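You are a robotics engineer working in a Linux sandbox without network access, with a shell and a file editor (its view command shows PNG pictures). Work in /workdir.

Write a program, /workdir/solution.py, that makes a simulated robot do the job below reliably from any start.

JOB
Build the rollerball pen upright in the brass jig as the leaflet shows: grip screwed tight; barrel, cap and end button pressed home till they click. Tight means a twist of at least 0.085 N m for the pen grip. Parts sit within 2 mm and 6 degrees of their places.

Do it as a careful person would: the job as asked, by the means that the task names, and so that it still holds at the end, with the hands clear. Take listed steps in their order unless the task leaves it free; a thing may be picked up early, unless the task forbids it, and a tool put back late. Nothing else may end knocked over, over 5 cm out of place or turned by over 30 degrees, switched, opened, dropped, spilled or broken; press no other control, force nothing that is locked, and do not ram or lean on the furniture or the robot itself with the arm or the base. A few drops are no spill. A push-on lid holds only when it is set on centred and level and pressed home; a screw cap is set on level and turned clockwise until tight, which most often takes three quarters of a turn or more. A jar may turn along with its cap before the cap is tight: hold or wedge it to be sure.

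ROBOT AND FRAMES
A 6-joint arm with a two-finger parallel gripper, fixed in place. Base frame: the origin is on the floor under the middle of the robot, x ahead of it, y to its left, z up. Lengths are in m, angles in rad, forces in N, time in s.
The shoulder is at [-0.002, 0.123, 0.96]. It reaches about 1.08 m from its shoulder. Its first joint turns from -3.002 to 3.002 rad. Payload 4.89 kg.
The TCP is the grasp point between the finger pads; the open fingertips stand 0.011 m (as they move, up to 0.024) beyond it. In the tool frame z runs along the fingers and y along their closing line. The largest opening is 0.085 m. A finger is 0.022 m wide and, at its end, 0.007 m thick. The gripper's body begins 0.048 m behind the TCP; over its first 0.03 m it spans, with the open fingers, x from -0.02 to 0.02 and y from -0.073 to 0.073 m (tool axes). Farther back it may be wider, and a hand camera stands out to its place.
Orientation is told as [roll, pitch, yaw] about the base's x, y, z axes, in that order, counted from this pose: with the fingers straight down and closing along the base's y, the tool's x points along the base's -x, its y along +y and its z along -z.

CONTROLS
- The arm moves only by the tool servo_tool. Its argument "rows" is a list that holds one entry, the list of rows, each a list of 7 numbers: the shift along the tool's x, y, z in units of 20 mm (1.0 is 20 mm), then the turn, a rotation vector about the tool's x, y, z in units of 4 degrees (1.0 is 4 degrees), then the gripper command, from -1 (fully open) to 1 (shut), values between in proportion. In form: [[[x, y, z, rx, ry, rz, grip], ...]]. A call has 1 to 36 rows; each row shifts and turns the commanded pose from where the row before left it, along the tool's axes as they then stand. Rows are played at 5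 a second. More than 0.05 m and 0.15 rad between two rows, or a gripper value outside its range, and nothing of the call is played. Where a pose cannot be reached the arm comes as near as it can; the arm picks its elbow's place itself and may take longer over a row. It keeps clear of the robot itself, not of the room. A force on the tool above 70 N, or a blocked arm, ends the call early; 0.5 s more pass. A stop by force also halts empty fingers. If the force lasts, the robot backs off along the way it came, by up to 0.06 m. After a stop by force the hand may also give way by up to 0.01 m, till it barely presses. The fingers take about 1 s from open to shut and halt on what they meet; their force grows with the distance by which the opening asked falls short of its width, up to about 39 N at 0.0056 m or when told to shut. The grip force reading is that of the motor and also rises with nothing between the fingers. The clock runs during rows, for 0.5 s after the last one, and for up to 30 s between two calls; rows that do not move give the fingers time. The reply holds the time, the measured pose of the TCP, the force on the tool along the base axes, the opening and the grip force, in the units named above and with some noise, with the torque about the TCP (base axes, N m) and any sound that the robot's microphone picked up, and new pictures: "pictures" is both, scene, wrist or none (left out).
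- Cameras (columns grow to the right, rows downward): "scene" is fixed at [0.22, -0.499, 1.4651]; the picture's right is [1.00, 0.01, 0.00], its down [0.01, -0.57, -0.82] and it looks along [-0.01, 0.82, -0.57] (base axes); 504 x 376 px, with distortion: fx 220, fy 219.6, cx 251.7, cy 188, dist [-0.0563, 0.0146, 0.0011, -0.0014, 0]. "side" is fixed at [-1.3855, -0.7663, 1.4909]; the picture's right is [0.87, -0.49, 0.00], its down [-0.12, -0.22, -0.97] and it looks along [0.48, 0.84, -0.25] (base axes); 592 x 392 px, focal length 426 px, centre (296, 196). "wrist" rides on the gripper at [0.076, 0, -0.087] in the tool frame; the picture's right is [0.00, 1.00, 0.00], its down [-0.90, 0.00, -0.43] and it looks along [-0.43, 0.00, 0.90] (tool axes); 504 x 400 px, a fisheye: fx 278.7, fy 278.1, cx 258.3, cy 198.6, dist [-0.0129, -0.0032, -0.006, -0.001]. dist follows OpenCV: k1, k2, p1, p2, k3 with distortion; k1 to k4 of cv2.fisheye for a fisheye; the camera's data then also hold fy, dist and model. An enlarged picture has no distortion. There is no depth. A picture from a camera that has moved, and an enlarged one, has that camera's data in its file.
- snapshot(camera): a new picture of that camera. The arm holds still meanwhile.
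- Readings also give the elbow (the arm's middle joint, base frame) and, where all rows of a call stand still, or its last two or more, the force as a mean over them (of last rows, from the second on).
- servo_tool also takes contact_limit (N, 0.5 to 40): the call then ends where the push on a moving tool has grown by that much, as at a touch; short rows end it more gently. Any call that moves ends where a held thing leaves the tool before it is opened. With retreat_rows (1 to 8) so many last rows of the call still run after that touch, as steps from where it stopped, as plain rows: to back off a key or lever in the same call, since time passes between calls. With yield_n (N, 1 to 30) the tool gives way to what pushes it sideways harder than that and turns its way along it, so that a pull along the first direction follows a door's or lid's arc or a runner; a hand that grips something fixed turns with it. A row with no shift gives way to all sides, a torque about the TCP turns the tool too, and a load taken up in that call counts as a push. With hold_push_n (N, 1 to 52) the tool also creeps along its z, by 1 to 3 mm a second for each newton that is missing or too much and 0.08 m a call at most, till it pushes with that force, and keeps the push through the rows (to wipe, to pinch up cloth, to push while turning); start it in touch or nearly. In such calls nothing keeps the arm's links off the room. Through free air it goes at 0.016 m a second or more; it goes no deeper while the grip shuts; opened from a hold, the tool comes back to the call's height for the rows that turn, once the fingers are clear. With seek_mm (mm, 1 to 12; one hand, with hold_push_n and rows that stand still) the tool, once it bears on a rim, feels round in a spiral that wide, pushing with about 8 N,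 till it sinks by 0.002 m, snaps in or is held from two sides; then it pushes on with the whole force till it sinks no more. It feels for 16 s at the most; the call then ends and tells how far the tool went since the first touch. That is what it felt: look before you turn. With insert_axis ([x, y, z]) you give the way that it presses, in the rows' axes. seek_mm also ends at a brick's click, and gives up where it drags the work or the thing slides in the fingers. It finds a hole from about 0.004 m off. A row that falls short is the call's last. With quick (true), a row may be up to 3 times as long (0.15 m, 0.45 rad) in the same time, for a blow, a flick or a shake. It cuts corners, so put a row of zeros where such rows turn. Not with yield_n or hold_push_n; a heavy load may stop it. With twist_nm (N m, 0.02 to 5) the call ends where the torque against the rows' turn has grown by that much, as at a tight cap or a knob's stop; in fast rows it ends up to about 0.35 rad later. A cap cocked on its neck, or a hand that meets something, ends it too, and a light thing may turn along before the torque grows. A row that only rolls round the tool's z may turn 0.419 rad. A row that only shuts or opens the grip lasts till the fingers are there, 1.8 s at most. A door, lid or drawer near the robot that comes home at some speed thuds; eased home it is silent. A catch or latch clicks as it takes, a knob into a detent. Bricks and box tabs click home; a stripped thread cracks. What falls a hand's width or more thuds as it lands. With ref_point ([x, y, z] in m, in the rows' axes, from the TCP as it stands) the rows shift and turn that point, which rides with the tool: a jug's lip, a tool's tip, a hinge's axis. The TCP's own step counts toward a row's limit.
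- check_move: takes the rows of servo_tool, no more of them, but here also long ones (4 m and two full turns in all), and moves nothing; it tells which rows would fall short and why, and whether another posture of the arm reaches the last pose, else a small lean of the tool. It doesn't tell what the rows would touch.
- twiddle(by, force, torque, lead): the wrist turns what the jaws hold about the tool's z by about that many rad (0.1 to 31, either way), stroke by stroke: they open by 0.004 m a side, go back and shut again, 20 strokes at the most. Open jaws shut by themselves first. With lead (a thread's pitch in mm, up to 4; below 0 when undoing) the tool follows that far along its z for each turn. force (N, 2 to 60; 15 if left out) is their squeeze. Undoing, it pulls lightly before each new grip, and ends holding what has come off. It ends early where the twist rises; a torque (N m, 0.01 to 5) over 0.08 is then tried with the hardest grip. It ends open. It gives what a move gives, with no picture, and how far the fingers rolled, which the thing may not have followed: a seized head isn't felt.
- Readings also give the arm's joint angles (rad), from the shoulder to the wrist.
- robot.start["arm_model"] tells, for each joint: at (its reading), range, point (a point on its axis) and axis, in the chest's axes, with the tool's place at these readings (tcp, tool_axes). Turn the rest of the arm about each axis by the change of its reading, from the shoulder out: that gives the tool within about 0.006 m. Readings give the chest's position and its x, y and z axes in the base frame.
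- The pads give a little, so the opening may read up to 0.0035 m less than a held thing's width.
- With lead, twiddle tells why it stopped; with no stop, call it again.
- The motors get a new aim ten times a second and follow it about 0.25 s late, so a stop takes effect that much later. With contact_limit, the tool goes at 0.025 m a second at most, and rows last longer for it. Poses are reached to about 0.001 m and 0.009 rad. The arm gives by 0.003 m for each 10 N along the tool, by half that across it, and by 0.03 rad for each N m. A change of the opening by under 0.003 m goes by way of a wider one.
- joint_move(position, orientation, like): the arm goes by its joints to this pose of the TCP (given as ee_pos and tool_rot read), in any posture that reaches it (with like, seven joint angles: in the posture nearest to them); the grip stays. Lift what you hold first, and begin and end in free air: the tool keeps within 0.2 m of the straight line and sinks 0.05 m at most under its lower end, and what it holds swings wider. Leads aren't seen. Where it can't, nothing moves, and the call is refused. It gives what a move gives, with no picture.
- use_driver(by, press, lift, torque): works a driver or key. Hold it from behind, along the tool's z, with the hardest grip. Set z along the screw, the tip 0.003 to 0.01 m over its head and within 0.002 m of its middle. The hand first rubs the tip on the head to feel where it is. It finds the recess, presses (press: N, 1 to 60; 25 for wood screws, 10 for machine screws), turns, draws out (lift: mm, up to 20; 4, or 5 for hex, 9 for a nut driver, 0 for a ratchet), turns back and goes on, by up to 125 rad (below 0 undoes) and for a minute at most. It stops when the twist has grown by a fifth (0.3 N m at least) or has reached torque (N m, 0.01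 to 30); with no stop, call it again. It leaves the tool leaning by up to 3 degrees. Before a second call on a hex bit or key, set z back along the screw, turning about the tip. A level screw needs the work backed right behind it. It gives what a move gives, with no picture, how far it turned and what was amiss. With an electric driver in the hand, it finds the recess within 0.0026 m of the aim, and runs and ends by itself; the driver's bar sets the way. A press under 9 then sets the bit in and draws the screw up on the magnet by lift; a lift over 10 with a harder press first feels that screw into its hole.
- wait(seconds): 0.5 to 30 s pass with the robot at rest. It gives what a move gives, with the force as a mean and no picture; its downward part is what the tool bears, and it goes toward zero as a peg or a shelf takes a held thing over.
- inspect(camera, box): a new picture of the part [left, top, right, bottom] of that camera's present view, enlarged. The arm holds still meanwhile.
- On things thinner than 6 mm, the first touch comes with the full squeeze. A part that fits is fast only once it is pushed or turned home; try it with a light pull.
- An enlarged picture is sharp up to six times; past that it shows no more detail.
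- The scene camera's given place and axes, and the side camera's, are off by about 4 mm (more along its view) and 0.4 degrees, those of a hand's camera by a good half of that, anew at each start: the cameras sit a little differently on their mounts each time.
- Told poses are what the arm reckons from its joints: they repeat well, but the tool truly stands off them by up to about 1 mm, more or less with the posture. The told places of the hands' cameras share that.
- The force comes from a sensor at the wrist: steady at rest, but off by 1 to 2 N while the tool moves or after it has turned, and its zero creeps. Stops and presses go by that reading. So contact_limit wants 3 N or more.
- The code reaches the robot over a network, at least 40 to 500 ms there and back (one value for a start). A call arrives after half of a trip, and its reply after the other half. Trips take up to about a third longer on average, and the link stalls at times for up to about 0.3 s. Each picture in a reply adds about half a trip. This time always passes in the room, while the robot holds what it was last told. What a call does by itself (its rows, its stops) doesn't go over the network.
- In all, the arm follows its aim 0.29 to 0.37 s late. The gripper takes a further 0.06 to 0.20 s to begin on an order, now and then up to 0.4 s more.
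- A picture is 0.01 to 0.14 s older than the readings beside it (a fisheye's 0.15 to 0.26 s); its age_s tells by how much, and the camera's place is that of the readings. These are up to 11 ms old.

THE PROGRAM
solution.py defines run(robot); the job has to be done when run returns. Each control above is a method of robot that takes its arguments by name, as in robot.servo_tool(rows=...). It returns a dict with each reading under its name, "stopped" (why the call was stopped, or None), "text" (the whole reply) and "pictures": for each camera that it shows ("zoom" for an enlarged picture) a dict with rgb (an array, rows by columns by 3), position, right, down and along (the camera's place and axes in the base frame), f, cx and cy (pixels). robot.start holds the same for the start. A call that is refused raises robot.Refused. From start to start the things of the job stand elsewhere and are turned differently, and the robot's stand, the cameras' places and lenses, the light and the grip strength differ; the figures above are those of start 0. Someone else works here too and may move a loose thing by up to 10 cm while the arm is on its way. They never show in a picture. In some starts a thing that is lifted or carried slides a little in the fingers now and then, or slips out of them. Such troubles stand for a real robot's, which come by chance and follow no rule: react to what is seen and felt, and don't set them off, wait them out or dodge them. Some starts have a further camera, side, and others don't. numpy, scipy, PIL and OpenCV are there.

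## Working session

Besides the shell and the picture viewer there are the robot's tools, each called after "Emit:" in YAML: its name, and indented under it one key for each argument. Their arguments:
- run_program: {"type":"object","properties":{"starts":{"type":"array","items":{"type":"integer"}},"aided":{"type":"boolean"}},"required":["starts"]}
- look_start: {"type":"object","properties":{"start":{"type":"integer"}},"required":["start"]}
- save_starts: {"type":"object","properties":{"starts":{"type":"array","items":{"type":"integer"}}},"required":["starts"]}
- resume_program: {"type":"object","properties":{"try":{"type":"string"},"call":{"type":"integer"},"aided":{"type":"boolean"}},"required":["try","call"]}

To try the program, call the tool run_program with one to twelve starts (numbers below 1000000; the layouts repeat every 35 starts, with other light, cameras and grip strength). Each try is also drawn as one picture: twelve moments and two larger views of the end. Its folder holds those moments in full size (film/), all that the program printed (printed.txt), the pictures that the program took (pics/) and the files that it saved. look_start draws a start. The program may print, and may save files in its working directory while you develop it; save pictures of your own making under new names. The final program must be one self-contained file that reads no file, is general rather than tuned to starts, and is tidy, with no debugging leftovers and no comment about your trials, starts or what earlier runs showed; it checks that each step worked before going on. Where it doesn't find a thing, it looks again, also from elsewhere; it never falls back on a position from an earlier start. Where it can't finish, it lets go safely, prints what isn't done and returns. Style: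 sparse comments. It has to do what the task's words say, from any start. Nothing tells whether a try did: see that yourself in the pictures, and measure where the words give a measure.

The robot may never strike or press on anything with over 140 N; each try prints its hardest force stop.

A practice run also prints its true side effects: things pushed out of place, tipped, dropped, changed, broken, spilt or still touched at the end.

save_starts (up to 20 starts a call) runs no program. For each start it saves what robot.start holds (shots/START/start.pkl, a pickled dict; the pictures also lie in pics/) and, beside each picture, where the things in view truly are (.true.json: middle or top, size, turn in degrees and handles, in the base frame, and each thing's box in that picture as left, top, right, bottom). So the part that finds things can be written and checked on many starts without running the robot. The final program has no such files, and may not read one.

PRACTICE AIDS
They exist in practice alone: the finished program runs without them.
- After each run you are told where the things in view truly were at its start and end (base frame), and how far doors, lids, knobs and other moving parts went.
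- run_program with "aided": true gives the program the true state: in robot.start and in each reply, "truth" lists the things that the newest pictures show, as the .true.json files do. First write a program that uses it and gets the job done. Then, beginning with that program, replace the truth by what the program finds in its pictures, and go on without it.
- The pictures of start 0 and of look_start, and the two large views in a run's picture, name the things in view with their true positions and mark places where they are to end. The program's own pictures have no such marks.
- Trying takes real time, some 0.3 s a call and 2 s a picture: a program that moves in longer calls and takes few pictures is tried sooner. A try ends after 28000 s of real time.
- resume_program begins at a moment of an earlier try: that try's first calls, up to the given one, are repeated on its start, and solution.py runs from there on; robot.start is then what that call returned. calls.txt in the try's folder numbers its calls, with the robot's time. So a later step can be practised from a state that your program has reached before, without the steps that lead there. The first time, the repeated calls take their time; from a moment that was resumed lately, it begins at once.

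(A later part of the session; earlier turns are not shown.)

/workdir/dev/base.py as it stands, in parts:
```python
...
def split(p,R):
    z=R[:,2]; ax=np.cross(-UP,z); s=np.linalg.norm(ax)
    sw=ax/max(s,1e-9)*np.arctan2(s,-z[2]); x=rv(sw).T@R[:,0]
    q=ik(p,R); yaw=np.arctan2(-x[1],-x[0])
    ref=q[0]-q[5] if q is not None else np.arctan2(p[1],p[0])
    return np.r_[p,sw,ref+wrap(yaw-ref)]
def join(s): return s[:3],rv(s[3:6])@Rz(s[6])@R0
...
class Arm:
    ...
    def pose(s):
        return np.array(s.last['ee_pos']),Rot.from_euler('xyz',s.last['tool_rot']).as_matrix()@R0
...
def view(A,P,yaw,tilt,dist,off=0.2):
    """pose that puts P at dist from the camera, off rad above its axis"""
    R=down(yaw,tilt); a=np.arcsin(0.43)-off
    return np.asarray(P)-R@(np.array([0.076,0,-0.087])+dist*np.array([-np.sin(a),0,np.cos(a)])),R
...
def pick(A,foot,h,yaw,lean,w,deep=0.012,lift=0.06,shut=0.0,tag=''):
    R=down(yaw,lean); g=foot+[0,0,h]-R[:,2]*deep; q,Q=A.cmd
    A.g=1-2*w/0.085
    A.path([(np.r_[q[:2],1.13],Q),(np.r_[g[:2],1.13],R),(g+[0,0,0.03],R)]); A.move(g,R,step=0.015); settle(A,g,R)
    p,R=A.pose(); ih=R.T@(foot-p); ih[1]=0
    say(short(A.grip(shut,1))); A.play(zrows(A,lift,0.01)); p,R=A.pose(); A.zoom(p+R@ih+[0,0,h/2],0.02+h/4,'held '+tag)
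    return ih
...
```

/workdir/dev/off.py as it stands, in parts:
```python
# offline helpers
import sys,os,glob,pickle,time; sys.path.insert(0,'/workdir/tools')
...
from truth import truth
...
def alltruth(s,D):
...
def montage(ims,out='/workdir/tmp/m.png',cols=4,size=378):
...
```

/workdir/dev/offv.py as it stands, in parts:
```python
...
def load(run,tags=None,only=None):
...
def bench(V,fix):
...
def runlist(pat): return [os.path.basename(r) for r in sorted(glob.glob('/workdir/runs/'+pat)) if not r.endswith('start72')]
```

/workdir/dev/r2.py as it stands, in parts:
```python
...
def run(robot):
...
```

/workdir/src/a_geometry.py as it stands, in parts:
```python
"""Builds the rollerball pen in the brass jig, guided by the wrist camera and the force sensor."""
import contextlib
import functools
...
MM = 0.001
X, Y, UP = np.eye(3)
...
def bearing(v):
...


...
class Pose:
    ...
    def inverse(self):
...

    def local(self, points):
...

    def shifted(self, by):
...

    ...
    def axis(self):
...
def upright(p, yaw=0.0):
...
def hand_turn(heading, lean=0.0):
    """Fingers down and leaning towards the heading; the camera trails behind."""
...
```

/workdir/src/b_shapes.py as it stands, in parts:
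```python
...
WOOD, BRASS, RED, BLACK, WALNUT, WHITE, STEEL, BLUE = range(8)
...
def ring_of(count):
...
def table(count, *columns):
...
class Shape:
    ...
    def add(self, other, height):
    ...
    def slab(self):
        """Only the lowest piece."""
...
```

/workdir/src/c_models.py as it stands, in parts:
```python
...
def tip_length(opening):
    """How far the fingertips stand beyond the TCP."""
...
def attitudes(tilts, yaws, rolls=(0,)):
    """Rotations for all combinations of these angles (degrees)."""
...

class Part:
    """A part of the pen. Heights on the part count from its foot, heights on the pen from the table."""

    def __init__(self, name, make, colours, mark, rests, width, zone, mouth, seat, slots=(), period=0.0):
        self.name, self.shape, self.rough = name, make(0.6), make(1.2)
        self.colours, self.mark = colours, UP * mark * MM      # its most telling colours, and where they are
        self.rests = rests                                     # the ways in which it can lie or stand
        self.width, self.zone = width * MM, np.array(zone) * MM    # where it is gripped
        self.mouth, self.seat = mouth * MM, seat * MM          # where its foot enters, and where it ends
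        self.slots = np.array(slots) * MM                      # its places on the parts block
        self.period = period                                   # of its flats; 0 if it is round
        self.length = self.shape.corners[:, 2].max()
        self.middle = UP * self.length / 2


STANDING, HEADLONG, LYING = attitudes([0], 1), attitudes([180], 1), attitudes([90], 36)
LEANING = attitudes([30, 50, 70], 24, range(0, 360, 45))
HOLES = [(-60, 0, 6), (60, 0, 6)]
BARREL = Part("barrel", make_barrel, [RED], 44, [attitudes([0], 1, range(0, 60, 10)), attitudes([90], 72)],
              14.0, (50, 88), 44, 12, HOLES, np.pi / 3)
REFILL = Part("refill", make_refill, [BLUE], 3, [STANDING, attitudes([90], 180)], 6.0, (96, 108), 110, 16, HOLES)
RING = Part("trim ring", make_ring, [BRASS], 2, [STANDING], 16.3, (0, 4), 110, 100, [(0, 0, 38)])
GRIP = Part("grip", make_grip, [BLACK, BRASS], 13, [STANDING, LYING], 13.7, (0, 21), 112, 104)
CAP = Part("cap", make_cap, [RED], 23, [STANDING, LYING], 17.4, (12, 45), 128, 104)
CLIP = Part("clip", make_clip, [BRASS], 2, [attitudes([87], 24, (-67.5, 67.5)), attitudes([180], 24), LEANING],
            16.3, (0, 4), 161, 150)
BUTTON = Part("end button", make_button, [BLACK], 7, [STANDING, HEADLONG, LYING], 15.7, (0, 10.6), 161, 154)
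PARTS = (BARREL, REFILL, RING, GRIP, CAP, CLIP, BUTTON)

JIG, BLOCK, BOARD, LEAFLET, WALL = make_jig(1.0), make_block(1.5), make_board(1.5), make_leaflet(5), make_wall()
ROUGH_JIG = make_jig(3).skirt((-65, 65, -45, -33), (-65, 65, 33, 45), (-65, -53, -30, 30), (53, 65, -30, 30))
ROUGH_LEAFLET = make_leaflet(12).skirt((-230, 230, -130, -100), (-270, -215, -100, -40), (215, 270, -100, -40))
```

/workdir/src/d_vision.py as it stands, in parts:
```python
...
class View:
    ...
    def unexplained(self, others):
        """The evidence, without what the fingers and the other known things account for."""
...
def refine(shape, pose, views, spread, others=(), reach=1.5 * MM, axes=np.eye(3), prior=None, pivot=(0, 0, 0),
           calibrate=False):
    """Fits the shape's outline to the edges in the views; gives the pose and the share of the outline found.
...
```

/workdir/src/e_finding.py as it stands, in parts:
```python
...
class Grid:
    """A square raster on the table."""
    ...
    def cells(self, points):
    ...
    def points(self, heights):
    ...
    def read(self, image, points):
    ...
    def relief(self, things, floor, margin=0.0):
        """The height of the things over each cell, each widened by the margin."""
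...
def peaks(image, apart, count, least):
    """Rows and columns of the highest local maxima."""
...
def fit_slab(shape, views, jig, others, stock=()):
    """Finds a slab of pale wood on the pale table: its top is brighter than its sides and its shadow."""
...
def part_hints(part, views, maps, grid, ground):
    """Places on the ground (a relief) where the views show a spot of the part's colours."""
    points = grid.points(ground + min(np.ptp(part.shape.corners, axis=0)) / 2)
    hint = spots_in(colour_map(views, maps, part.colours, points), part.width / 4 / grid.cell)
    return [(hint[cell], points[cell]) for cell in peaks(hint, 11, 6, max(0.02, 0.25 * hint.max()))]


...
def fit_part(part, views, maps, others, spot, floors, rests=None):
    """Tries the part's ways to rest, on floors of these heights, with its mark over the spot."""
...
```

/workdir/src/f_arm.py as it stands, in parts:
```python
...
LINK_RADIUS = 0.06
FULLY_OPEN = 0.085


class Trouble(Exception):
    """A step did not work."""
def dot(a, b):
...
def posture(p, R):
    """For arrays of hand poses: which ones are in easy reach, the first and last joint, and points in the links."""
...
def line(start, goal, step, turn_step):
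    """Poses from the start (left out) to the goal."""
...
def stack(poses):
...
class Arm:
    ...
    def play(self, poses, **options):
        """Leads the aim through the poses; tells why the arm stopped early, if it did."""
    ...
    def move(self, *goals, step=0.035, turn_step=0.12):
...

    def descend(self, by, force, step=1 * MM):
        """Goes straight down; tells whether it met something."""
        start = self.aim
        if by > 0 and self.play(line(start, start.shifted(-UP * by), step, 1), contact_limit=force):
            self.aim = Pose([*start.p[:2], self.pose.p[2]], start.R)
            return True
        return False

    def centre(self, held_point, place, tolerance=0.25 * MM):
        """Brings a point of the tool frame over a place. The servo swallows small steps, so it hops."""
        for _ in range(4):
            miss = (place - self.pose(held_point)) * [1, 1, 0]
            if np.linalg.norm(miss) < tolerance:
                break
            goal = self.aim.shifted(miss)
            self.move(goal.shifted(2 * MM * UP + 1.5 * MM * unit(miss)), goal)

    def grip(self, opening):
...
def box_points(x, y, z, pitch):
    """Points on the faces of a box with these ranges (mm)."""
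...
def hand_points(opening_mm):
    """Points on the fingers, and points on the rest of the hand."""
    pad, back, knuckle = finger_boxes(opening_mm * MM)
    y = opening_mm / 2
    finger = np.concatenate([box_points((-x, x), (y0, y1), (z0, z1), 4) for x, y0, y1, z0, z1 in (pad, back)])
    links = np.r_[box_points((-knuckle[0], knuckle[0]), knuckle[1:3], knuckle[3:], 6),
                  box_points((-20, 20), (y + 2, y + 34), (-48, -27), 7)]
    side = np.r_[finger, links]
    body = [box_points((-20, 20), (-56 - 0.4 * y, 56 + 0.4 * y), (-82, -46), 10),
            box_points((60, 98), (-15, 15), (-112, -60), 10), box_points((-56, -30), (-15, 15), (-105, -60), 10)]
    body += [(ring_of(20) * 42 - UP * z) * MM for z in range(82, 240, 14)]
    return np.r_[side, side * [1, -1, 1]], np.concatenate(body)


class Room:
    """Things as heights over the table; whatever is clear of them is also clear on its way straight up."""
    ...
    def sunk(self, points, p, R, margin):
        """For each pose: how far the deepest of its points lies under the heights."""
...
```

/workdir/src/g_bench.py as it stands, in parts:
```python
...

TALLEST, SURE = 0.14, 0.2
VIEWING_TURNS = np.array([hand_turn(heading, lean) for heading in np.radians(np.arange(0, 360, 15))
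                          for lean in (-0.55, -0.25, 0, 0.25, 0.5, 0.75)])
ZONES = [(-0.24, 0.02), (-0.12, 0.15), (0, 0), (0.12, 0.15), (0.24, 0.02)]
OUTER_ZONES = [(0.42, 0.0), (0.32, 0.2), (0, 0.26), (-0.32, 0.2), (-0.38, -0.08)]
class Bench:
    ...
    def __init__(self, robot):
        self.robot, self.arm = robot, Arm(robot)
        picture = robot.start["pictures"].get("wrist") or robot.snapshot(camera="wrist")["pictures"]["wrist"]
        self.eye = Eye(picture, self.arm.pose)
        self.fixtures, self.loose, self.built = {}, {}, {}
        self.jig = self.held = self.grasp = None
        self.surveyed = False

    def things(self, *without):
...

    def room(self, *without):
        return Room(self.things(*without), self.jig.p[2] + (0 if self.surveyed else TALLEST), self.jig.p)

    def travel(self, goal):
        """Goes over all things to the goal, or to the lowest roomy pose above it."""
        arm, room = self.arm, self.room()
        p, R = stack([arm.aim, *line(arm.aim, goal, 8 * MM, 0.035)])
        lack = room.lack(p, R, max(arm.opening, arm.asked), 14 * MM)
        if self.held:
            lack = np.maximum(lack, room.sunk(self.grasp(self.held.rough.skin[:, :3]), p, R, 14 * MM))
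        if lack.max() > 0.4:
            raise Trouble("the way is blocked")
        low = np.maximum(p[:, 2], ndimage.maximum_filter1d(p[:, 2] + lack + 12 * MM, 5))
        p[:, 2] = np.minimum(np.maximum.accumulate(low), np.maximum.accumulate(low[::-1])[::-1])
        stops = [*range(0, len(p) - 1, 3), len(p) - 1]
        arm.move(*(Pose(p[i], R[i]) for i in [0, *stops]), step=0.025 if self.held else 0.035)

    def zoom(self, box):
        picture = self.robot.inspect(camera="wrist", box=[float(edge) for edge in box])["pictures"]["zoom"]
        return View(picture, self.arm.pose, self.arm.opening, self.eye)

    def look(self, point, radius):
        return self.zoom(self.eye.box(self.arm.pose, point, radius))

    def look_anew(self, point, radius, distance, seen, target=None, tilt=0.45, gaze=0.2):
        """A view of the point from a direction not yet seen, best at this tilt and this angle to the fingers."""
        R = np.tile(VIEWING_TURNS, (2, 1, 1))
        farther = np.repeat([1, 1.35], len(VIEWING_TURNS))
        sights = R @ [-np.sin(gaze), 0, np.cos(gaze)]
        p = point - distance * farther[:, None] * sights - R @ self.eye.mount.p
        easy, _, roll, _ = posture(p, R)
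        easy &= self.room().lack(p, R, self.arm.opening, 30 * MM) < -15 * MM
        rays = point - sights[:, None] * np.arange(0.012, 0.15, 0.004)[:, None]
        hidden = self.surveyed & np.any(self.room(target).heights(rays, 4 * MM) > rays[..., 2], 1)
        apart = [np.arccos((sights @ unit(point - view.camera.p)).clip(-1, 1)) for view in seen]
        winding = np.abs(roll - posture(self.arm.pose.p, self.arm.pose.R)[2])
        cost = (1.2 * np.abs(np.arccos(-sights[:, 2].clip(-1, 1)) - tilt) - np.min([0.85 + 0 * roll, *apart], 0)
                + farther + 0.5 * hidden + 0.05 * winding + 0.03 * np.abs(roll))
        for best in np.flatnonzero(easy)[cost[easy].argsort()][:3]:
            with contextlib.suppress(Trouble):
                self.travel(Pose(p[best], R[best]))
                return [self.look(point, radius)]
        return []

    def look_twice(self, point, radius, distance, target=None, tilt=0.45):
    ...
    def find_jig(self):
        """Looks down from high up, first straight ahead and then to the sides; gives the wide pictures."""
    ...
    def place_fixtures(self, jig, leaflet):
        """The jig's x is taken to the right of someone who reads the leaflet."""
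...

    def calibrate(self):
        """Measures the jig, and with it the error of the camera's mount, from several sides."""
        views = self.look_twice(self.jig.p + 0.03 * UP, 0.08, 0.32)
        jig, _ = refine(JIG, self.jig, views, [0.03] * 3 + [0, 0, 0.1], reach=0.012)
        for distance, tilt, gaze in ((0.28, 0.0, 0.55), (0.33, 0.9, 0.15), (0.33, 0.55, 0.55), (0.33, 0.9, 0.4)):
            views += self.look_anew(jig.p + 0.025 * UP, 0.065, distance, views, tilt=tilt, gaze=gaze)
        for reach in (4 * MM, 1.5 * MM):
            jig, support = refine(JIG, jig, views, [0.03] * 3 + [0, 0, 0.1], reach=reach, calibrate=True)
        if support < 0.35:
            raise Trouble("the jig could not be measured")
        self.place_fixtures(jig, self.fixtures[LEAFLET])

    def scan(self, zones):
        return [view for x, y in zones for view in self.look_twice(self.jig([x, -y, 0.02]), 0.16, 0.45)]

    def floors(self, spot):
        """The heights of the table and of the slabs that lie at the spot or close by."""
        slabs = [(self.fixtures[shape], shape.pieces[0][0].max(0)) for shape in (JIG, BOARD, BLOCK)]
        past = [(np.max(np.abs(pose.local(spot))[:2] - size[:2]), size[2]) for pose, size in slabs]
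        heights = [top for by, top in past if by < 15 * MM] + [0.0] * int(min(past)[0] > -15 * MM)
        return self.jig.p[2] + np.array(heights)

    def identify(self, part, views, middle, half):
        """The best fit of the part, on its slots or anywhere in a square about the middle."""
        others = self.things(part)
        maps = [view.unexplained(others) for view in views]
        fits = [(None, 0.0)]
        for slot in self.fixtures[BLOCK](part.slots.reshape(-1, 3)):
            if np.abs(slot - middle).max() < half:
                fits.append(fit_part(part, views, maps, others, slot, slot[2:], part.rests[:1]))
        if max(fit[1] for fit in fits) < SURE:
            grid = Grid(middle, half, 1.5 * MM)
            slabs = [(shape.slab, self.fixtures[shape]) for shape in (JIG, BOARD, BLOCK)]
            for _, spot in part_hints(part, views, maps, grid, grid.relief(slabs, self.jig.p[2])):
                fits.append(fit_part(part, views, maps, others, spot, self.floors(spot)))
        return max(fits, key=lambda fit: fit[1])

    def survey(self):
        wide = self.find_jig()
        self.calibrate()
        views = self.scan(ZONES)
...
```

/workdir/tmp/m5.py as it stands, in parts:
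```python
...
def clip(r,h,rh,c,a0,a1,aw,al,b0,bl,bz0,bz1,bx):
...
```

```bash
cd /workdir && python3 - <<'E'
s=open('src/c_models.py').read()
i=s.index('class Part:'); j=s.index('PARTS = (')
s=s[:i]+'''class Part:
    """A part of the pen. Heights on the part count from its foot, heights on the pen from the table (mm)."""

    def __init__(self, name, make, colours, mark, rests, zone, clear, base, mouth, seat, click=0, slots=(), period=0.0):
        self.name, self.shape, self.rough = name, make(0.6), make(1.2)
        self.colours, self.mark = colours, UP * mark * MM      # its most telling colours, and where they are
        self.rests = rests                                     # the ways in which it can lie or stand
        self.zone = np.array(zone) * MM                        # where it is gripped
        self.clear = np.array(clear) * MM                      # how low the pads may reach: at worst, and at best
        self.base = base                                       # the part that it goes on
        self.mouth, self.seat = mouth * MM, seat * MM          # where its foot enters, and where it ends
        self.click = click                                     # a push (N) that clicks it home
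        self.slots = np.array(slots).reshape(-1, 3) * MM       # its places on the parts block
        self.period = period                                   # of its flats; 0 if it is round
        self.length = self.shape.corners[:, 2].max()
        self.girth = np.ptp(self.shape.corners, axis=0).min()
        self.middle = UP * self.length / 2


STANDING, HEADLONG, LYING = attitudes([0], 1), attitudes([180], 1), attitudes([90], 36)
LEANING = attitudes([30, 50, 70], 24, range(0, 360, 45))
HOLES = [(-60, 0, 6), (60, 0, 6)]
BARREL = Part("barrel", make_barrel, [RED], 44, [attitudes([0], 1, range(0, 60, 10)), attitudes([90], 72)],
              zone=(50, 88), clear=(38, 50), base=None, mouth=44, seat=12, click=22, slots=HOLES, period=np.pi / 3)
REFILL = Part("refill", make_refill, [BLUE], 3, [STANDING, attitudes([90], 180)],
              zone=(70, 108), clear=(60, 96), base=BARREL, mouth=110, seat=16, slots=HOLES)
RING = Part("trim ring", make_ring, [BRASS], 2, [STANDING],
            zone=(0, 4), clear=(-4, -2), base=BARREL, mouth=110, seat=100, slots=(0, 0, 38))
GRIP = Part("grip", make_grip, [BLACK, BRASS], 13, [STANDING, LYING],
            zone=(0, 21), clear=(-1, 3), base=BARREL, mouth=111.3, seat=104)
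CAP = Part("cap", make_cap, [RED], 23, [STANDING, LYING],
           zone=(8, 45), clear=(3, 12), base=GRIP, mouth=126, seat=104, click=20)
CLIP = Part("clip", make_clip, [BRASS], 2, [attitudes([87], 24, (-67.5, 67.5)), attitudes([180], 24), LEANING],
            zone=(0, 4), clear=(-6.5, -3), base=CAP, mouth=161, seat=150, period=np.pi / 2)
BUTTON = Part("end button", make_button, [BLACK], 7, [STANDING, HEADLONG, LYING],
              zone=(0, 10.6), clear=(-2, 2), base=CAP, mouth=161, seat=154, click=12)
'''+s[j:]
s=s.replace('ROUGH_JIG = ','SLABS = (JIG, BOARD, BLOCK)\nROUGH_JIG = ')
open('src/c_models.py','w').write(s)
s=open('src/e_finding.py').read()
s=s.replace('grid.points(ground + min(np.ptp(part.shape.corners, axis=0)) / 2)','grid.points(ground + part.girth / 2)').replace('part.width / 4 / grid.cell','max(part.girth, 10 * MM) / 4 / grid.cell')
open('src/e_finding.py','w').write(s)

s=open('src/f_arm.py').read()
i=s.index('    def descend('); j=s.index('    def centre(')
s=s[:i]+'''    def descend(self, by, force, gently=8 * MM, step=0.7 * MM):
        """Goes straight down, the last stretch gently; tells whether it met something."""
        start, slower, end = self.aim, self.aim.shifted(-UP * max(0.0, by - gently)), self.aim.shifted(-UP * by)
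        if by > 0 and self.play(line(start, slower, 3.5 * MM, 1) + line(slower, end, step, 1), contact_limit=force):
            self.aim = Pose([*start.p[:2], self.pose.p[2]], start.R)
            return True
        return False

'''+s[j:]
s=s.replace('''    body = [box_points((-20, 20), (-56''','''    body = [box_points((-20, 20), (-y - 2, y + 2), (-46, -33), 5), box_points((-20, 20), (-56''').replace('''(-82, -46), 10),
            box_points((60, 98), (-15, 15), (-112, -60), 10), box''','''(-82, -46), 10),
            box_points((60, 98), (-15, 15), (-112, -60), 10), box''')
open('src/f_arm.py','w').write(s)

s=open('src/g_bench.py').read()
s=s.replace('''        self.jig = self.held = self.grasp = None
        self.surveyed = False
''','''        self.jig = self.held = self.grasp = None
''')
i=s.index('    def room('); j=s.index('    def zoom(')
s=s[:i]+'''    def room(self, *without):
        return Room(self.things(*without), self.jig.p[2], self.jig.p)

    def airspace(self):
        """While a part is not accounted for, it may stand anywhere."""
        known = {*self.loose, *self.built, self.held}.issuperset(PARTS)
        return Room(self.things(), self.jig.p[2] + (0 if known else TALLEST), self.jig.p)

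    def travel(self, goal):
        """Goes over all things to the goal, or to the lowest roomy pose above it."""
        arm, room = self.arm, self.airspace()
        p, R = stack([arm.aim, *line(arm.aim, goal, 8 * MM, 0.035)])
        lack = room.lack(p, R, max(arm.opening, arm.asked), 14 * MM)
        if self.held:
            lack = np.maximum(lack, room.sunk(self.grasp(self.held.rough.skin[:, :3]), p, R, 14 * MM))
        if lack.max() > 0.4:
            raise Trouble("the way is blocked")
        least = p[:, 2] + lack + 12 * MM
        first, last = least[0], max(least[-1], goal.p[2])
        low = np.maximum(p[:, 2], ndimage.maximum_filter1d(least, 5))
        p[:, 2] = np.minimum(np.maximum.accumulate(low), np.maximum.accumulate(low[::-1])[::-1])
        if first > arm.aim.p[2] + 4 * MM:
            arm.rise(p[0, 2] - arm.aim.p[2])
        stops = [*range(0, len(p) - 1, 3), len(p) - 1]
        arm.move(*(Pose(p[i], R[i]) for i in stops), step=0.025 if self.held else 0.035)
        if last < p[-1, 2] - 4 * MM:
            arm.rise(last - p[-1, 2], 0.015)

'''+s[j:]
s=s.replace("easy &= self.room().lack(","easy &= self.airspace().lack(")
s=s.replace("hidden = self.surveyed & np.any(","hidden = np.any(")
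i=s.index('    def calibrate(')
s=s[:i]+'''    def calibrate(self):
        """Measures the jig, and with it the error of the camera's mount, from several sides."""
        views = self.look_twice(self.jig.p + 0.03 * UP, 0.08, 0.32)
        jig, _ = refine(JIG, self.jig, views, [0.03] * 3 + [0, 0, 0.1], reach=0.012)
        for distance, tilt, gaze in ((0.28, 0.0, 0.55), (0.33, 0.9, 0.15), (0.33, 0.55, 0.55), (0.33, 0.9, 0.4)):
            views += self.look_anew(jig.p + 0.025 * UP, 0.065, distance, views, tilt=tilt, gaze=gaze)
        for reach in (4 * MM, 1.5 * MM):
            jig, support = refine(JIG, jig, views, [0.03] * 3 + [0, 0, 0.1], reach=reach, calibrate=True)
        if support < 0.35:
            raise Trouble("the jig could not be measured")
        self.place_fixtures(jig, self.fixtures[LEAFLET])
        return views

    def scan(self, zones):
        return [view for x, y in zones for view in self.look_twice(self.jig([x, -y, 0.02]), 0.16, 0.45)]

    def floors(self, spot):
        """The heights of the table and of the slabs that lie at the spot or close by."""
        slabs = [(self.fixtures[shape], shape.slab.corners.max(0)) for shape in SLABS]
        past = [(np.max(np.abs(pose.local(spot))[:2] - size[:2]), size[2]) for pose, size in slabs]
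        heights = [top for by, top in past if by < 15 * MM] + [0.0] * int(min(past)[0] > -15 * MM)
        return self.jig.p[2] + np.array(heights)

    def hints(self, part, views, maps, middle, half):
        """Where in a square about the middle the part may be: strength, spot and whether that is a slot."""
        grid = Grid(middle, half, 1.5 * MM)
        ground = grid.relief([(shape.slab, self.fixtures[shape]) for shape in SLABS], self.jig.p[2])
        slots = [slot for slot in self.fixtures[BLOCK](part.slots) if np.abs(slot - middle)[:2].max() < half]
        return [(1.0, slot, True) for slot in slots] + [
            (strength / (1 + (np.linalg.norm(spot - self.jig.p) / 0.36) ** 6), spot, False)
            for strength, spot in part_hints(part, views, maps, grid, ground)]

    def identify(self, part, views, middle, half=0.03):
        """The best fit of the part in a square about the middle, and its quality."""
        others = self.things(part)
        maps = [view.unexplained(others) for view in views]
        fits = [(None, 0.0)]
        for _, spot, slotted in self.hints(part, views, maps, middle, half)[:3]:
            floors, rests = (spot[2:], part.rests[:1]) if slotted else (self.floors(spot), part.rests)
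            fits.append(fit_part(part, views, maps, others, spot, floors, rests))
            if fits[-1][1] > 1.5 * SURE:
                break
        return max(fits, key=lambda fit: fit[1])

    def missing(self):
        return [part for part in PARTS if part not in {*self.loose, *self.built, self.held}]

    def examine(self, part, spot, slotted=False):
        """Looks closely at a spot and notes the missing parts there that could be taken for this one."""
        middle, radius = spot + (part.middle if slotted else 0.008 * UP), max(0.04, 0.7 * part.length)
        views = self.look_twice(middle, radius, 0.26, tilt=0.6)
        alike = [other for other in self.missing() if {*other.colours} & {*part.colours} or len(other.slots) > 1]
        while alike and views:
            fits = {other: self.identify(other, views, spot) for other in alike}
            alike = sorted((other for other in alike if fits[other][1] > SURE), key=lambda other: fits[other][1])
            if alike:
                self.loose[alike[-1]] = fits[alike.pop()][0]

    def follow_hints(self, views, middle, half):
        """Examines the likeliest spots in the views till no part is missing."""
        tried = []
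        for _ in range(3 + 2 * len(self.missing())):
            maps = [view.unexplained(self.things()) for view in views] if self.missing() else []
            hints = [(strength, part, spot, slotted) for part in self.missing()
                     for strength, spot, slotted in self.hints(part, views, maps, middle, half)
                     if all(np.linalg.norm((spot - old)[:2]) > 12 * MM for old in tried)]
            if not hints:
                break
            _, part, spot, slotted = max(hints, key=lambda hint: hint[0])
            tried.append(spot)
            self.examine(part, spot, slotted)

    def search_everywhere(self):
        for zones in (ZONES, OUTER_ZONES, np.add(ZONES + OUTER_ZONES, (0.06, -0.04))):
            if self.missing():
                self.follow_hints(self.scan(zones), self.jig.p, 0.55)
        if self.missing():
            raise Trouble("not found: " + ", ".join(part.name for part in self.missing()))

    def find_again(self, part, near):
        """Looks for a part that may have moved: where it was, round about, and then everywhere."""
        self.loose.pop(part, None)
        self.built.pop(part, None)
        slotted = any(np.linalg.norm(slot - near) < 6 * MM for slot in self.fixtures[BLOCK](part.slots))
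        self.examine(part, near, slotted)
        if self.missing():
            self.follow_hints(self.look_twice(near, 0.15, 0.4), near, 0.16)
        self.search_everywhere()

    def fingers_down(self, point, opening, headings=HEADINGS):
        """The roomiest upright hand pose with the fingertips at the point."""
        R = np.array([hand_turn(heading) for heading in headings])
        p = np.tile(point + tip_length(opening) * UP, (len(R), 1))
        easy, _, roll, _ = posture(p, R)
        room = self.room(*self.built)
        cost = sum(room.lack(p, R, opening, margin).clip(min=-4 * MM) for margin in (3 * MM, 12 * MM))
        best = np.argmin(cost / MM + np.abs(roll) + 1000 * ~easy)
        return Pose(p[best], R[best])

    def press_on(self, point, force):
        """Presses on a point with shut fingertips; gives the height at which they came to rest."""
        arm, hand = self.arm, self.fingers_down(point, 0.0)
        self.travel(hand)
        arm.grip(0.0)
        arm.centre(np.zeros(3), hand.p)
        beyond = 5 * MM + force * GIVE
        if not arm.descend(arm.pose.p[2] - hand.p[2] + beyond, force, beyond + 4 * MM, (0.4 + 0.02 * force) * MM):
            raise Trouble("the fingertips met nothing")
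        return arm.pose.p[2] - tip_length(0.0)

    def calibrate_closely(self, views):
        """Feels the jig's true height and measures the camera's mount again at working distance."""
        top = self.jig.p + BARREL.mouth * UP
        rise = self.press_on(top, 3) - top[2]
        if abs(rise) > 6 * MM:
            raise Trouble("the jig's top is not where it was seen")
        self.arm.rise(0.02)
        self.arm.grip(0.03)
        close = []
        for _ in range(3):
            close += self.look_anew(top, 0.03, 0.165, close, tilt=0.42, gaze=0.42)
        jig = self.jig.shifted(rise * UP)
        for reach in (3 * MM, 1 * MM):
            jig, _ = refine(JIG, jig, views + 2 * close, [0.01, 0.01, 0, 0, 0, 0.05], self.things()[1:], reach, calibrate=True)
        for poses in (self.fixtures, self.loose):
            poses.update({thing: pose.shifted(jig.p - self.jig.p) for thing, pose in poses.items()})
        self.place_fixtures(jig, self.fixtures[LEAFLET])

    def survey(self):
        self.find_jig()
        jig_views = self.calibrate()
        views = self.scan(ZONES)
        self.place_fixtures(self.jig, refine(LEAFLET, self.fixtures[LEAFLET], views, [0.03, 0.03, 0, 0, 0, 0.1], reach=0.015)[0])
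        for shape, stock in ((BOARD, ()), (BLOCK, (BARREL, RING))):
            self.fixtures[shape], _ = fit_slab(shape, views, self.jig, self.things(), stock)
        self.follow_hints(views, self.jig.p, 0.42)
        self.search_everywhere()
        self.calibrate_closely(jig_views)
'''
s=s.replace('TALLEST, SURE = 0.14, 0.2\n','TALLEST, SURE = 0.14, 0.2\nHEADINGS = np.radians(np.arange(0, 360, 15))\n').replace('for heading in np.radians(np.arange(0, 360, 15))\n','for heading in HEADINGS\n')
open('src/g_bench.py','w').write(s)
s=open('src/f_arm.py').read()
s=s.replace('FULLY_OPEN = 0.085\n','FULLY_OPEN = 0.085\nGIVE = 0.3 * MM    # of the arm, for each newton\n')
open('src/f_arm.py','w').write(s)
E
cat > src/h_grasps.py <<'E'


# ---------------------------------------------------------------- choosing a grasp

LEANS = np.radians(np.arange(-54, 55, 9))
PAD_SPOTS = np.array(list(itertools.product((0, -3.5, 3.5, -7, 7), [0], (-2, -4, -6, -9, -12)))) * MM
PAD_CORNERS = np.array(list(itertools.product((-11, 11), [0], (0, -38)))) * MM
STEEPEST = np.radians(62)

Clearance = collections.namedtuple("Clearance", "margin gap play cost")
Plan = collections.namedtuple("Plan", "score hand opening solid goal direct")
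CLEARANCES = [Clearance(9 * MM, 3 * MM, 8 * MM, 0.0), Clearance(9 * MM, 1.3 * MM, 8 * MM, 0.1),
              Clearance(4 * MM, 1.3 * MM, 7 * MM, 0.25), Clearance(1.5 * MM, 0.6 * MM, 4.5 * MM, 0.5)]


class Grasps:
    """All ways to close the fingers across a part, or on the two faces of its disc, as arrays."""

    def __init__(self, part, pose, on_faces=False):
        stations = np.linspace(*part.zone, int(np.ptp(part.zone) / (5 * MM)) + 3)[1:-1, None] * UP
        touch = np.arange(part.zone[0] + 0.5 * MM, part.zone[1], MM)[:, None] * UP
        self.solid, headings = part.shape.corners, HEADINGS
        if on_faces:
            self.solid, touch = part.shape.slab.corners, part.middle + 4 * MM * ring_of(8)
            headings = bearing(pose.axis) + np.array([-0.5, 0.5]) * np.pi
        elif abs(pose.axis[2]) < 0.99:
            headings = bearing(pose.axis) + np.array([0, np.pi])
        elif part.period:
            headings = pose.yaw + np.pi / 2 + np.arange(0, 6.2, part.period)
        turns = np.array([hand_turn(heading, lean) for heading in headings for lean in LEANS])
        t, s, k = np.indices((len(turns), len(stations), len(PAD_SPOTS))).reshape(3, -1)
        in_tool = (turns.transpose(0, 2, 1) @ pose.R)[t]
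        across = in_tool[:, 1] @ self.solid.T - dot(in_tool[:, 1], stations[s])
        self.width = np.ptp(across, axis=1)
        origins = PAD_SPOTS[k] - np.einsum("nij,nj->ni", in_tool, stations[s])
        origins[:, 1] -= (across.min(1) + across.max(1)) / 2
        x, _, z = np.moveaxis(origins[:, None] + touch @ in_tool.transpose(0, 2, 1), -1, 0)
        depth = np.min([11 * MM - np.abs(x), -z, z + 30 * MM], 0)
        self.hold = ((depth / (3 * MM)).clip(0, 1).sum(1) / min(len(touch), 12)).clip(max=1)
        self.lowest = np.einsum("nci,ni->nc", PAD_CORNERS - origins[:, None], in_tool[..., 2]).min(1)
        self.seat_lean = np.arctan2(-in_tool[:, 0, 2], -in_tool[:, 2, 2])
        self.R, self.lean = turns[t], LEANS[t % len(LEANS)]
        self.p = pose.p - np.einsum("nij,nj->ni", self.R, origins + tip_length(self.width.min()) * UP)
        easy, _, roll, _ = posture(self.p, self.R)
        self.usable = easy & posture(self.p + 0.06 * UP, self.R)[0] & (self.hold > 0.3)
        self.score = self.hold - 12 * np.abs(PAD_SPOTS[k, 0]) - 0.12 * np.abs(self.lean) - 0.03 * np.abs(roll)


class Planner:
    """Finds a grasp that can take a part to its seat, or else to a roomier place."""

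    def __init__(self, bench, part):
        self.part, self.jig, self.bench = part, bench.jig, bench
        self.around, self.beside_pen = bench.room(part), bench.room(part, *bench.built)
        self.pen = Room([(other.shape, pose) for other, pose in bench.built.items()], 0.0, self.jig.p)

    def reachable(self, pose, grasps, scores, clearance):
        """The grasps, best first, at which the open hand touches nothing."""
        on_pen = np.linalg.norm((pose.p - self.jig.p)[:2]) < 6 * MM
        room, itself = self.beside_pen if on_pen else self.around, Room([(self.part.shape, pose)], 0.0, pose.p)
        order = np.flatnonzero(grasps.usable & np.isfinite(scores))
        order = order[np.argsort(-scores[order])][:6000]
        for batch in np.array_split(order, len(order) // 150 + 1) if len(order) else []:
            p, R, opening = grasps.p[batch], grasps.R[batch], grasps.width[batch].max() + clearance.play
            clear = room.lack(p, R, opening, clearance.margin) < -clearance.gap
            clear &= itself.sunk(np.concatenate(hand_points(round(opening / MM))), p, R, 0.5 * MM) < 0
            for index in batch[clear]:
                yield index, Pose(grasps.p[index], grasps.R[index]), opening

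    def seat(self, grasp, opening, clearance):
        """The best hand pose that holds the part on its seat, with its cost."""
        yaws = np.arange(0, 6.2, self.part.period if self.part is BARREL else np.pi / 12)
        seats = [self.jig @ upright(self.part.seat * UP, yaw) for yaw in yaws]
        p, R = stack([seat @ grasp.inverse() for seat in seats])
        easy, _, roll, _ = posture(p, R)
        easy &= posture(p + (self.part.mouth - self.part.seat + 0.05) * UP, R)[0]
        easy &= self.beside_pen.lack(p, R, opening, clearance.margin) < -1 * MM
        easy &= self.pen.sunk(hand_points(round(opening / MM))[1], p, R, 4 * MM) < 0
        crowded = self.beside_pen.lack(p, R, opening, 45 * MM) > 0
        cost = np.where(easy, 0.03 * np.abs(roll) + 0.1 * crowded + 0.1 * (self.part is CLIP) * (yaws != 0), np.inf)
        return cost.min(), Pose(p[cost.argmin()], R[cost.argmin()])

    def direct(self, pose):
        grasps, (worst, best), plans = Grasps(self.part, pose), self.part.clear, []
        scores = (grasps.score - 0.25 * np.abs(grasps.seat_lean) - 0.15 * (grasps.seat_lean > 0.45)
                  - 0.3 * (best - grasps.lowest).clip(min=0) / (best - worst))
        scores[(np.abs(grasps.seat_lean) > STEEPEST) | (grasps.lowest < worst)] = -np.inf
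        for clearance in CLEARANCES:
            for index, hand, opening in itertools.islice(self.reachable(pose, grasps, scores, clearance), 60):
                if plans and scores[index] - clearance.cost < max(plan.score for plan in plans):
                    break
                cost, goal = self.seat(hand.inverse() @ pose, opening, clearance)
                if np.isfinite(cost):
                    plans.append(Plan(scores[index] - clearance.cost - cost, hand, opening, grasps.solid, goal, True))
        return max(plans, key=lambda plan: plan.score, default=None)

    def free_spots(self):
        """The roomiest places on the table between the jig, the slabs and the leaflet."""
        grid, fixtures = Grid(self.jig.p, 0.4, 4 * MM), self.bench.fixtures
        feet = np.concatenate([fixtures[shape](shape.slab.corners) for shape in (*SLABS, LEAFLET)])
        inside = cv2.fillConvexPoly(np.zeros((grid.count,) * 2, np.uint8), cv2.convexHull(grid.cells(feet)), 1)
        free = (grid.relief(self.around.things, 0) == 0) & (grid.relief([(LEAFLET, fixtures[LEAFLET])], 0, 0.04) == 0)
        space = np.minimum(ndimage.distance_transform_edt(free), 3 * ndimage.distance_transform_edt(inside))
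        return [grid.points(self.jig.p[2])[cell] for cell in peaks(np.float32(space), 11, 4, 3)]

    def set_down(self, grasp, opening, lean):
        """Hand poses that lay the held part on the table."""
        for spot, heading in itertools.product(self.free_spots(), HEADINGS[::2]):
            R = hand_turn(heading, lean)
            corners = grasp(self.part.shape.corners) @ R.T
            p = spot - np.r_[(corners.min(0) + corners.max(0))[:2] / 2, corners[:, 2].min()]
            lack = self.around.lack(p[None], R[None], opening, 6 * MM)[0] + 0.5 * MM
            if lack < 5 * MM and posture(p, R)[0] and posture(p + 0.06 * UP, R)[0]:
                yield Pose(p + max(0.0, lack) * UP, R)

    def detour(self, pose):
        """A grasp that lays the part down elsewhere, on its side if it stands on its head."""
        headlong, picks = pose.axis[2] < -0.7, []
        for on_faces in (False, True)[:1 + (self.part is CLIP and abs(pose.axis[2]) < 0.3)]:
            grasps = Grasps(self.part, pose, on_faces)
            leans = grasps.lean - headlong * np.copysign(np.pi / 2, grasps.lean)
            scores = np.where(np.abs(leans) < 0.85, grasps.score, -np.inf)
            for clearance in CLEARANCES:
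                for index, hand, opening in itertools.islice(self.reachable(pose, grasps, scores, clearance), 1):
                    picks.append((scores[index] - clearance.cost, hand, opening, grasps.solid, leans[index]))
        for score, hand, opening, solid, lean in sorted(picks, key=lambda pick: -pick[0]):
            grasp = hand.inverse() @ pose
            onward = [(self.direct(goal @ grasp), goal) for goal in self.set_down(grasp, opening, lean)]
            if onward:
                follow, goal = max(onward, key=lambda pair: pair[0].score if pair[0] else -1)
                return Plan(min(score, follow.score if follow else -1) - 0.25, hand, opening, solid, goal, False)
        return None

    def plan(self, pose):
        plans = [self.direct(pose)]
        if not plans[0] or plans[0].score < 0.15:
            plans.append(self.detour(pose))
        if not any(plans):
            raise Trouble(f"the {self.part.name} cannot be reached")
        return max(filter(None, plans), key=lambda plan: plan.score)
E
sed -i 's/^import contextlib/import collections\nimport contextlib/' src/a_geometry.py
cat > tmp/p1.py <<'E'
exec(open('dev/off.py').read()); exec(open('dev/offv.py').read())
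P=pickle.load(open('tmp/parts.pkl','rb'))
def job(run):
    V,D=load(run,only=[0]); b=bench(V,fixtures(run)); b.loose={p:Pose(*P[run][p.name][:2]) for p in PARTS}; txt=run[9:]
    for part in PARTS:
        t=time.time(); pose=b.loose[part]
        try:
            pl=Planner(b,part).plan(pose); g=pl.hand.inverse()@pose
            ln=lambda h:np.degrees(np.arcsin(-h.R[2,0]))
            txt+=' |%s%.2f %d>%d w%d%s'%('' if pl.direct else 'D',pl.score,round(ln(pl.hand)),round(ln(pl.goal)),pl.opening*1e3,' t%d'%(time.time()-t) if time.time()-t>2 else '')
        except Trouble as e: txt+=' |FAIL'
        del b.loose[part]; b.built[part]=b.jig@upright(UP*part.seat)
    print(txt,flush=True)
Pool(2).map(job,runlist('025*'))
E
export OMP_NUM_THREADS=1 OPENBLAS_NUM_THREADS=1; time python3 tmp/p1.py
```

```text
108 |0.93 9>9 w22 |0.97 0>0 w14 |0.69 0>0 w24 |1.00 0>0 w21 |0.64 -9>-9 w24 t2 |FAIL |0.57 0>-1 w24
106 |0.87 18>18 w22 |0.97 0>0 w14 |0.46 9>9 w24 |0.90 0>0 w21 |0.99 0>-1 w26 |0.49 -27>10 w25 |0.09 0>0 w20 t5
107 |0.64 -36>-36 w22 |0.90 9>9 w14 |0.35 18>18 w24 |0.42 9>9 w18 t2 |1.00 0>0 w25 |0.59 45>-2 w27 |0.58 0>0 w23
112 |0.98 0>0 w22 |0.98 0>0 w14 |0.70 0>0 w24 |1.00 0>0 w21 |0.99 0>0 w25 |D-0.78 0>0 w24 |-0.35 36>36 w22 t6
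117 |0.94 0>0 w22 |0.98 0>0 w14 |0.68 0>-1 w24 |1.00 0>0 w21 |1.00 0>0 w25 |D-0.79 0>0 w27 |D-1.25 -54>36 w22 t2
125 |0.93 9>8 w23 |0.98 0>0 w14 |0.69 0>0 w24 |1.00 0>0 w21 |1.00 0>0 w25 |D-1.25 0>0 w27 |D-1.25 0>0 w22 t2
119 |0.94 9>9 w22 |0.98 0>0 w14 |0.71 0>0 w24 |1.00 0>0 w21 |0.99 0>0 w25 |D-0.80 0>0 w24 |0.58 0>0 w23
129 |0.88 18>18 w22 |0.97 0>0 w14 |0.69 0>0 w24 |0.99 0>0 w21 |0.27 -54>37 w25 |D-0.81 0>0 w27 |0.58 0>-1 w24
131 |0.99 0>0 w22 |0.97 0>0 w14 |0.66 0>1 w24 |1.00 0>0 w21 |0.20 -54>37 w25 |D-0.79 9>9 w27 |0.60 0>0 w23
135 |0.93 9>9 w22 |0.97 0>0 w14 |0.70 0>0 w24 |D-0.38 0>0 w20 t5 |1.00 0>0 w25 |-0.06 45>-43 w26 |0.57 0>0 w24
137 |0.99 0>0 w22 |0.97 0>0 w14 |0.69 0>0 w24 |0.99 0>0 w21 |0.16 36>-55 w25 |FAIL |0.58 0>0 w23
127 |0.87 18>18 w22 |D-1.25 0>0 w14 t53 |0.64 0>0 w24 |0.65 0>0 w20 |0.92 9>9 w25 |FAIL |0.55 0>0 w23
real	1m18.478s
user	1m48.763s
sys	0m6.094s
```

```bash
cd /workdir && python3 - <<'E'
s=open('src/h_grasps.py').read()
s=s.replace('''PAD_CORNERS = np.array(list(itertools.product((-11, 11), [0], (0, -38)))) * MM
''','''PAD_RIM = np.array([(x, 0, 0) for x in range(-10, 11, 2)] + list(itertools.product((-11, 11), [0], range(-24, 1, 2)))) * MM
''')
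s=s.replace('''        self.lowest = np.einsum("nci,ni->nc", PAD_CORNERS - origins[:, None], in_tool[..., 2]).min(1)
''','''        axes, rim = in_tool[:, None, :, 2], PAD_RIM - origins[:, None] * [1, 0, 1]
        aside = np.linalg.norm(rim - dot(rim, axes) * axes, axis=2)
        self.lowest = (dot(rim, axes)[..., 0] + 2 * (aside - 4 * MM).clip(min=0)).min(1)
''')
s=s.replace('''        for batch in np.array_split(order, len(order) // 150 + 1) if len(order) else []:
            p, R''','''        while len(order):
            batch, order = order[:150], order[150:]
            p, R''')
s=s.replace('''            for index in batch[clear]:
                yield index, Pose(grasps.p[index], grasps.R[index]), opening
''','''            for index in batch[clear]:
                if grasps.usable[index]:
                    yield index, Pose(grasps.p[index], grasps.R[index]), opening
            order = order[grasps.usable[order]]
''')
s=s.replace('''    def seat(self, grasp, opening, clearance):''','''    def seat(self, grasp, opening):''')
s=s.replace('self.part.mouth - self.part.seat + 0.05','self.part.mouth - self.part.seat + 0.04')
s=s.replace('''        easy &= self.beside_pen.lack(p, R, opening, clearance.margin) < -1 * MM''','''        easy &= self.beside_pen.lack(p, R, opening, 4 * MM) < -1 * MM''')
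s=s.replace('''            for index, hand, opening in itertools.islice(self.reachable(pose, grasps, scores, clearance), 60):
                if plans and scores[index] - clearance.cost < max(plan.score for plan in plans):
                    break
                cost, goal = self.seat(hand.inverse() @ pose, opening, clearance)
                if np.isfinite(cost):
                    plans.append(Plan(scores[index] - clearance.cost - cost, hand, opening, grasps.solid, goal, True))
''','''            grasps.usable &= scores - clearance.cost > max([plan.score for plan in plans], default=-np.inf)
            for index, hand, opening in self.reachable(pose, grasps, scores, clearance):
                cost, goal = self.seat(hand.inverse() @ pose, opening)
                if np.isfinite(cost):
                    plans.append(Plan(scores[index] - clearance.cost - cost, hand, opening, grasps.solid, goal, True))
                    break
                grasps.usable &= (np.abs(grasps.seat_lean - grasps.seat_lean[index]) > 0.05) | (
                    np.abs(grasps.lowest - grasps.lowest[index]) > 3 * MM)
''')
open('src/h_grasps.py','w').write(s)
s=open('src/c_models.py').read()
s=s.replace('clear=(-6.5, -3)','clear=(-8, -3)')
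open('src/c_models.py','w').write(s)
E
export OMP_NUM_THREADS=1 OPENBLAS_NUM_THREADS=1; time python3 tmp/p1.py
```

```text
108 |0.83 9>9 w22 |0.97 0>0 w14 |0.70 0>-1 w24 |1.00 0>0 w21 |0.64 -9>-9 w24 t2 |FAIL |0.57 0>-1 w24
106 |0.87 18>18 w22 |0.97 0>0 w14 |0.55 9>9 w24 |0.90 0>0 w21 |0.99 0>-1 w26 |0.67 -27>10 w25 |0.09 0>0 w20 t6
107 |0.64 -36>-36 w22 |0.91 9>9 w14 |0.43 18>18 w24 |0.42 9>9 w18 t2 |1.00 0>0 w25 |0.59 45>-2 w27 |0.58 0>0 w23
112 |0.98 0>0 w22 |0.98 0>0 w14 |0.70 0>0 w24 |1.00 0>0 w21 |0.99 0>0 w25 |D-0.09 0>0 w24 t2 |-0.13 27>27 w22 t6
117 |0.94 0>0 w22 |0.98 0>0 w14 |0.69 0>-1 w24 |1.00 0>0 w21 |1.00 0>0 w25 |0.00 45>-42 w26 |D-1.25 -54>36 w22 t3
125 |0.93 9>8 w23 |0.98 0>0 w14 |0.70 0>1 w24 |1.00 0>0 w21 |1.00 0>0 w25 |0.13 45>-43 w27 t2 |D-0.43 0>0 w22 t2
119 |0.94 9>9 w22 |0.98 0>0 w14 |0.71 0>0 w24 |1.00 0>0 w21 |0.99 0>0 w25 |D0.01 0>0 w24 |0.58 0>0 w23
129 |0.88 18>18 w22 |0.97 0>0 w14 |0.70 0>0 w24 |0.99 0>0 w21 |0.27 -54>37 w25 |D-0.01 0>0 w27 |0.59 0>-1 w24
127 |0.87 18>18 w22 |0.92 9>9 w14 |0.65 0>0 w24 |0.65 0>0 w20 |0.92 9>9 w25 |FAIL |0.56 0>0 w23
131 |0.99 0>0 w22 |0.97 0>0 w14 |0.68 0>1 w24 |1.00 0>0 w21 |0.20 36>-55 w25 |D-0.00 9>9 w27 |0.60 0>0 w23
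135 |0.93 9>9 w22 |0.97 0>0 w14 |0.70 0>0 w24 |D-0.19 0>0 w20 t5 |1.00 0>0 w25 |0.18 45>-43 w27 |0.58 0>0 w24
137 |0.99 0>0 w22 |0.97 0>0 w14 |0.70 0>-1 w24 |0.99 0>0 w21 |0.17 36>-55 w25 |FAIL |0.58 0>0 w23
real	0m40.158s
user	1m6.404s
sys	0m4.943s
```

```bash
cd /workdir && python3 - <<'E'
s=open('src/h_grasps.py').read()
s=s.replace("self.solid, touch = part.shape.slab.corners,","self.solid, touch = self.solid[self.solid[:, 0] < 9 * MM],")
open('src/h_grasps.py','w').write(s)
E
cat > tmp/p2.py <<'E'
exec(open('dev/off.py').read()); exec(open('dev/offv.py').read())
P=pickle.load(open('tmp/parts.pkl','rb')); ims=[]
def plot(b,part,pose,pl):
    g=Grid(pose.p,.1,.5*MM); h=g.relief(b.things(),b.jig.p[2])-b.jig.p[2]; im=np.ascontiguousarray(cv2.applyColorMap((np.sqrt(h/.17).clip(0,1)*255).astype(np.uint8),cv2.COLORMAP_VIRIDIS)[...,::-1])
    if pl:
        f=pl.hand(hand_points(round(pl.opening/MM))[0]); f=f[f[:,2]<f[:,2].min()+.025]
        for u in g.cells(f): cv2.circle(im,tuple(int(x) for x in u),0,(255,80,80),-1)
        cv2.arrowedLine(im,(200,200),tuple(int(x) for x in g.cells(pl.hand([0,0,-.1]))),(255,255,255))
    return im[::-1]
for a in sys.argv[1:]:
    s,n=a.split(':'); run=runlist(f'025*{s}')[0]; part=eval(n)
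    V,D=load(run,only=[0]); b=bench(V,fixtures(run)); b.loose={p:Pose(*P[run][p.name][:2]) for p in PARTS}
    for p in PARTS[:PARTS.index(part)]: del b.loose[p]; b.built[p]=b.jig@upright(UP*p.seat)
    pose=b.loose[part]; pr=Planner(b,part); d=pr.direct(pose); e=pr.detour(pose)
    f=lambda pl:pl and '%.2f lean %d>%d w%d'%(pl.score,np.degrees(np.arcsin(-pl.hand.R[2,0])),np.degrees(np.arcsin(-pl.goal.R[2,0])),pl.opening*1e3)
    print(a,'direct',f(d),'detour',f(e),'spots',len(pr.free_spots()),'axis z %.2f'%pose.axis[2])
    ims+=[plot(b,part,pose,d),plot(b,part,pose,e)]
montage(ims,cols=6,size=266)
E
python3 tmp/p2.py 108:CLIP 127:CLIP 137:CLIP 119:CLIP 117:BUTTON 125:BUTTON 135:GRIP 106:BUTTON 112:BUTTON
```

```text
108:CLIP direct None detour -0.01 lean 0>0 w11 spots 4 axis z 0.04
127:CLIP direct None detour -0.22 lean 9>9 w11 spots 4 axis z 0.04
137:CLIP direct None detour 0.02 lean 0>0 w11 spots 4 axis z 0.06
119:CLIP direct None detour 0.01 lean 0>0 w11 spots 4 axis z 0.06
117:BUTTON direct None detour -1.25 lean -53>36 w22 spots 4 axis z -1.00
125:BUTTON direct -0.49 lean -53>35 w22 detour -0.43 lean 0>0 w22 spots 4 axis z 0.00
135:GRIP direct None detour -0.19 lean 0>0 w20 spots 4 axis z -0.02
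106:BUTTON direct 0.09 lean 0>0 w20 detour None spots 4 axis z 1.00
112:BUTTON direct -0.13 lean 26>26 w22 detour None spots 4 axis z 1.00/workdir/tmp/p2.py:4: RuntimeWarning: invalid value encountered in sqrt
  g=Grid(pose.p,.1,.5*MM); h=g.relief(b.things(),b.jig.p[2])-b.jig.p[2]; im=np.ascontiguousarray(cv2.applyColorMap((np.sqrt(h/.17).clip(0,1)*255).astype(np.uint8),cv2.COLORMAP_VIRIDIS)[...,::-1])
/workdir/tmp/p2.py:4: RuntimeWarning: invalid value encountered in cast
  g=Grid(pose.p,.1,.5*MM); h=g.relief(b.things(),b.jig.p[2])-b.jig.p[2]; im=np.ascontiguousarray(cv2.applyColorMap((np.sqrt(h/.17).clip(0,1)*255).astype(np.uint8),cv2.COLORMAP_VIRIDIS)[...,::-1])
```

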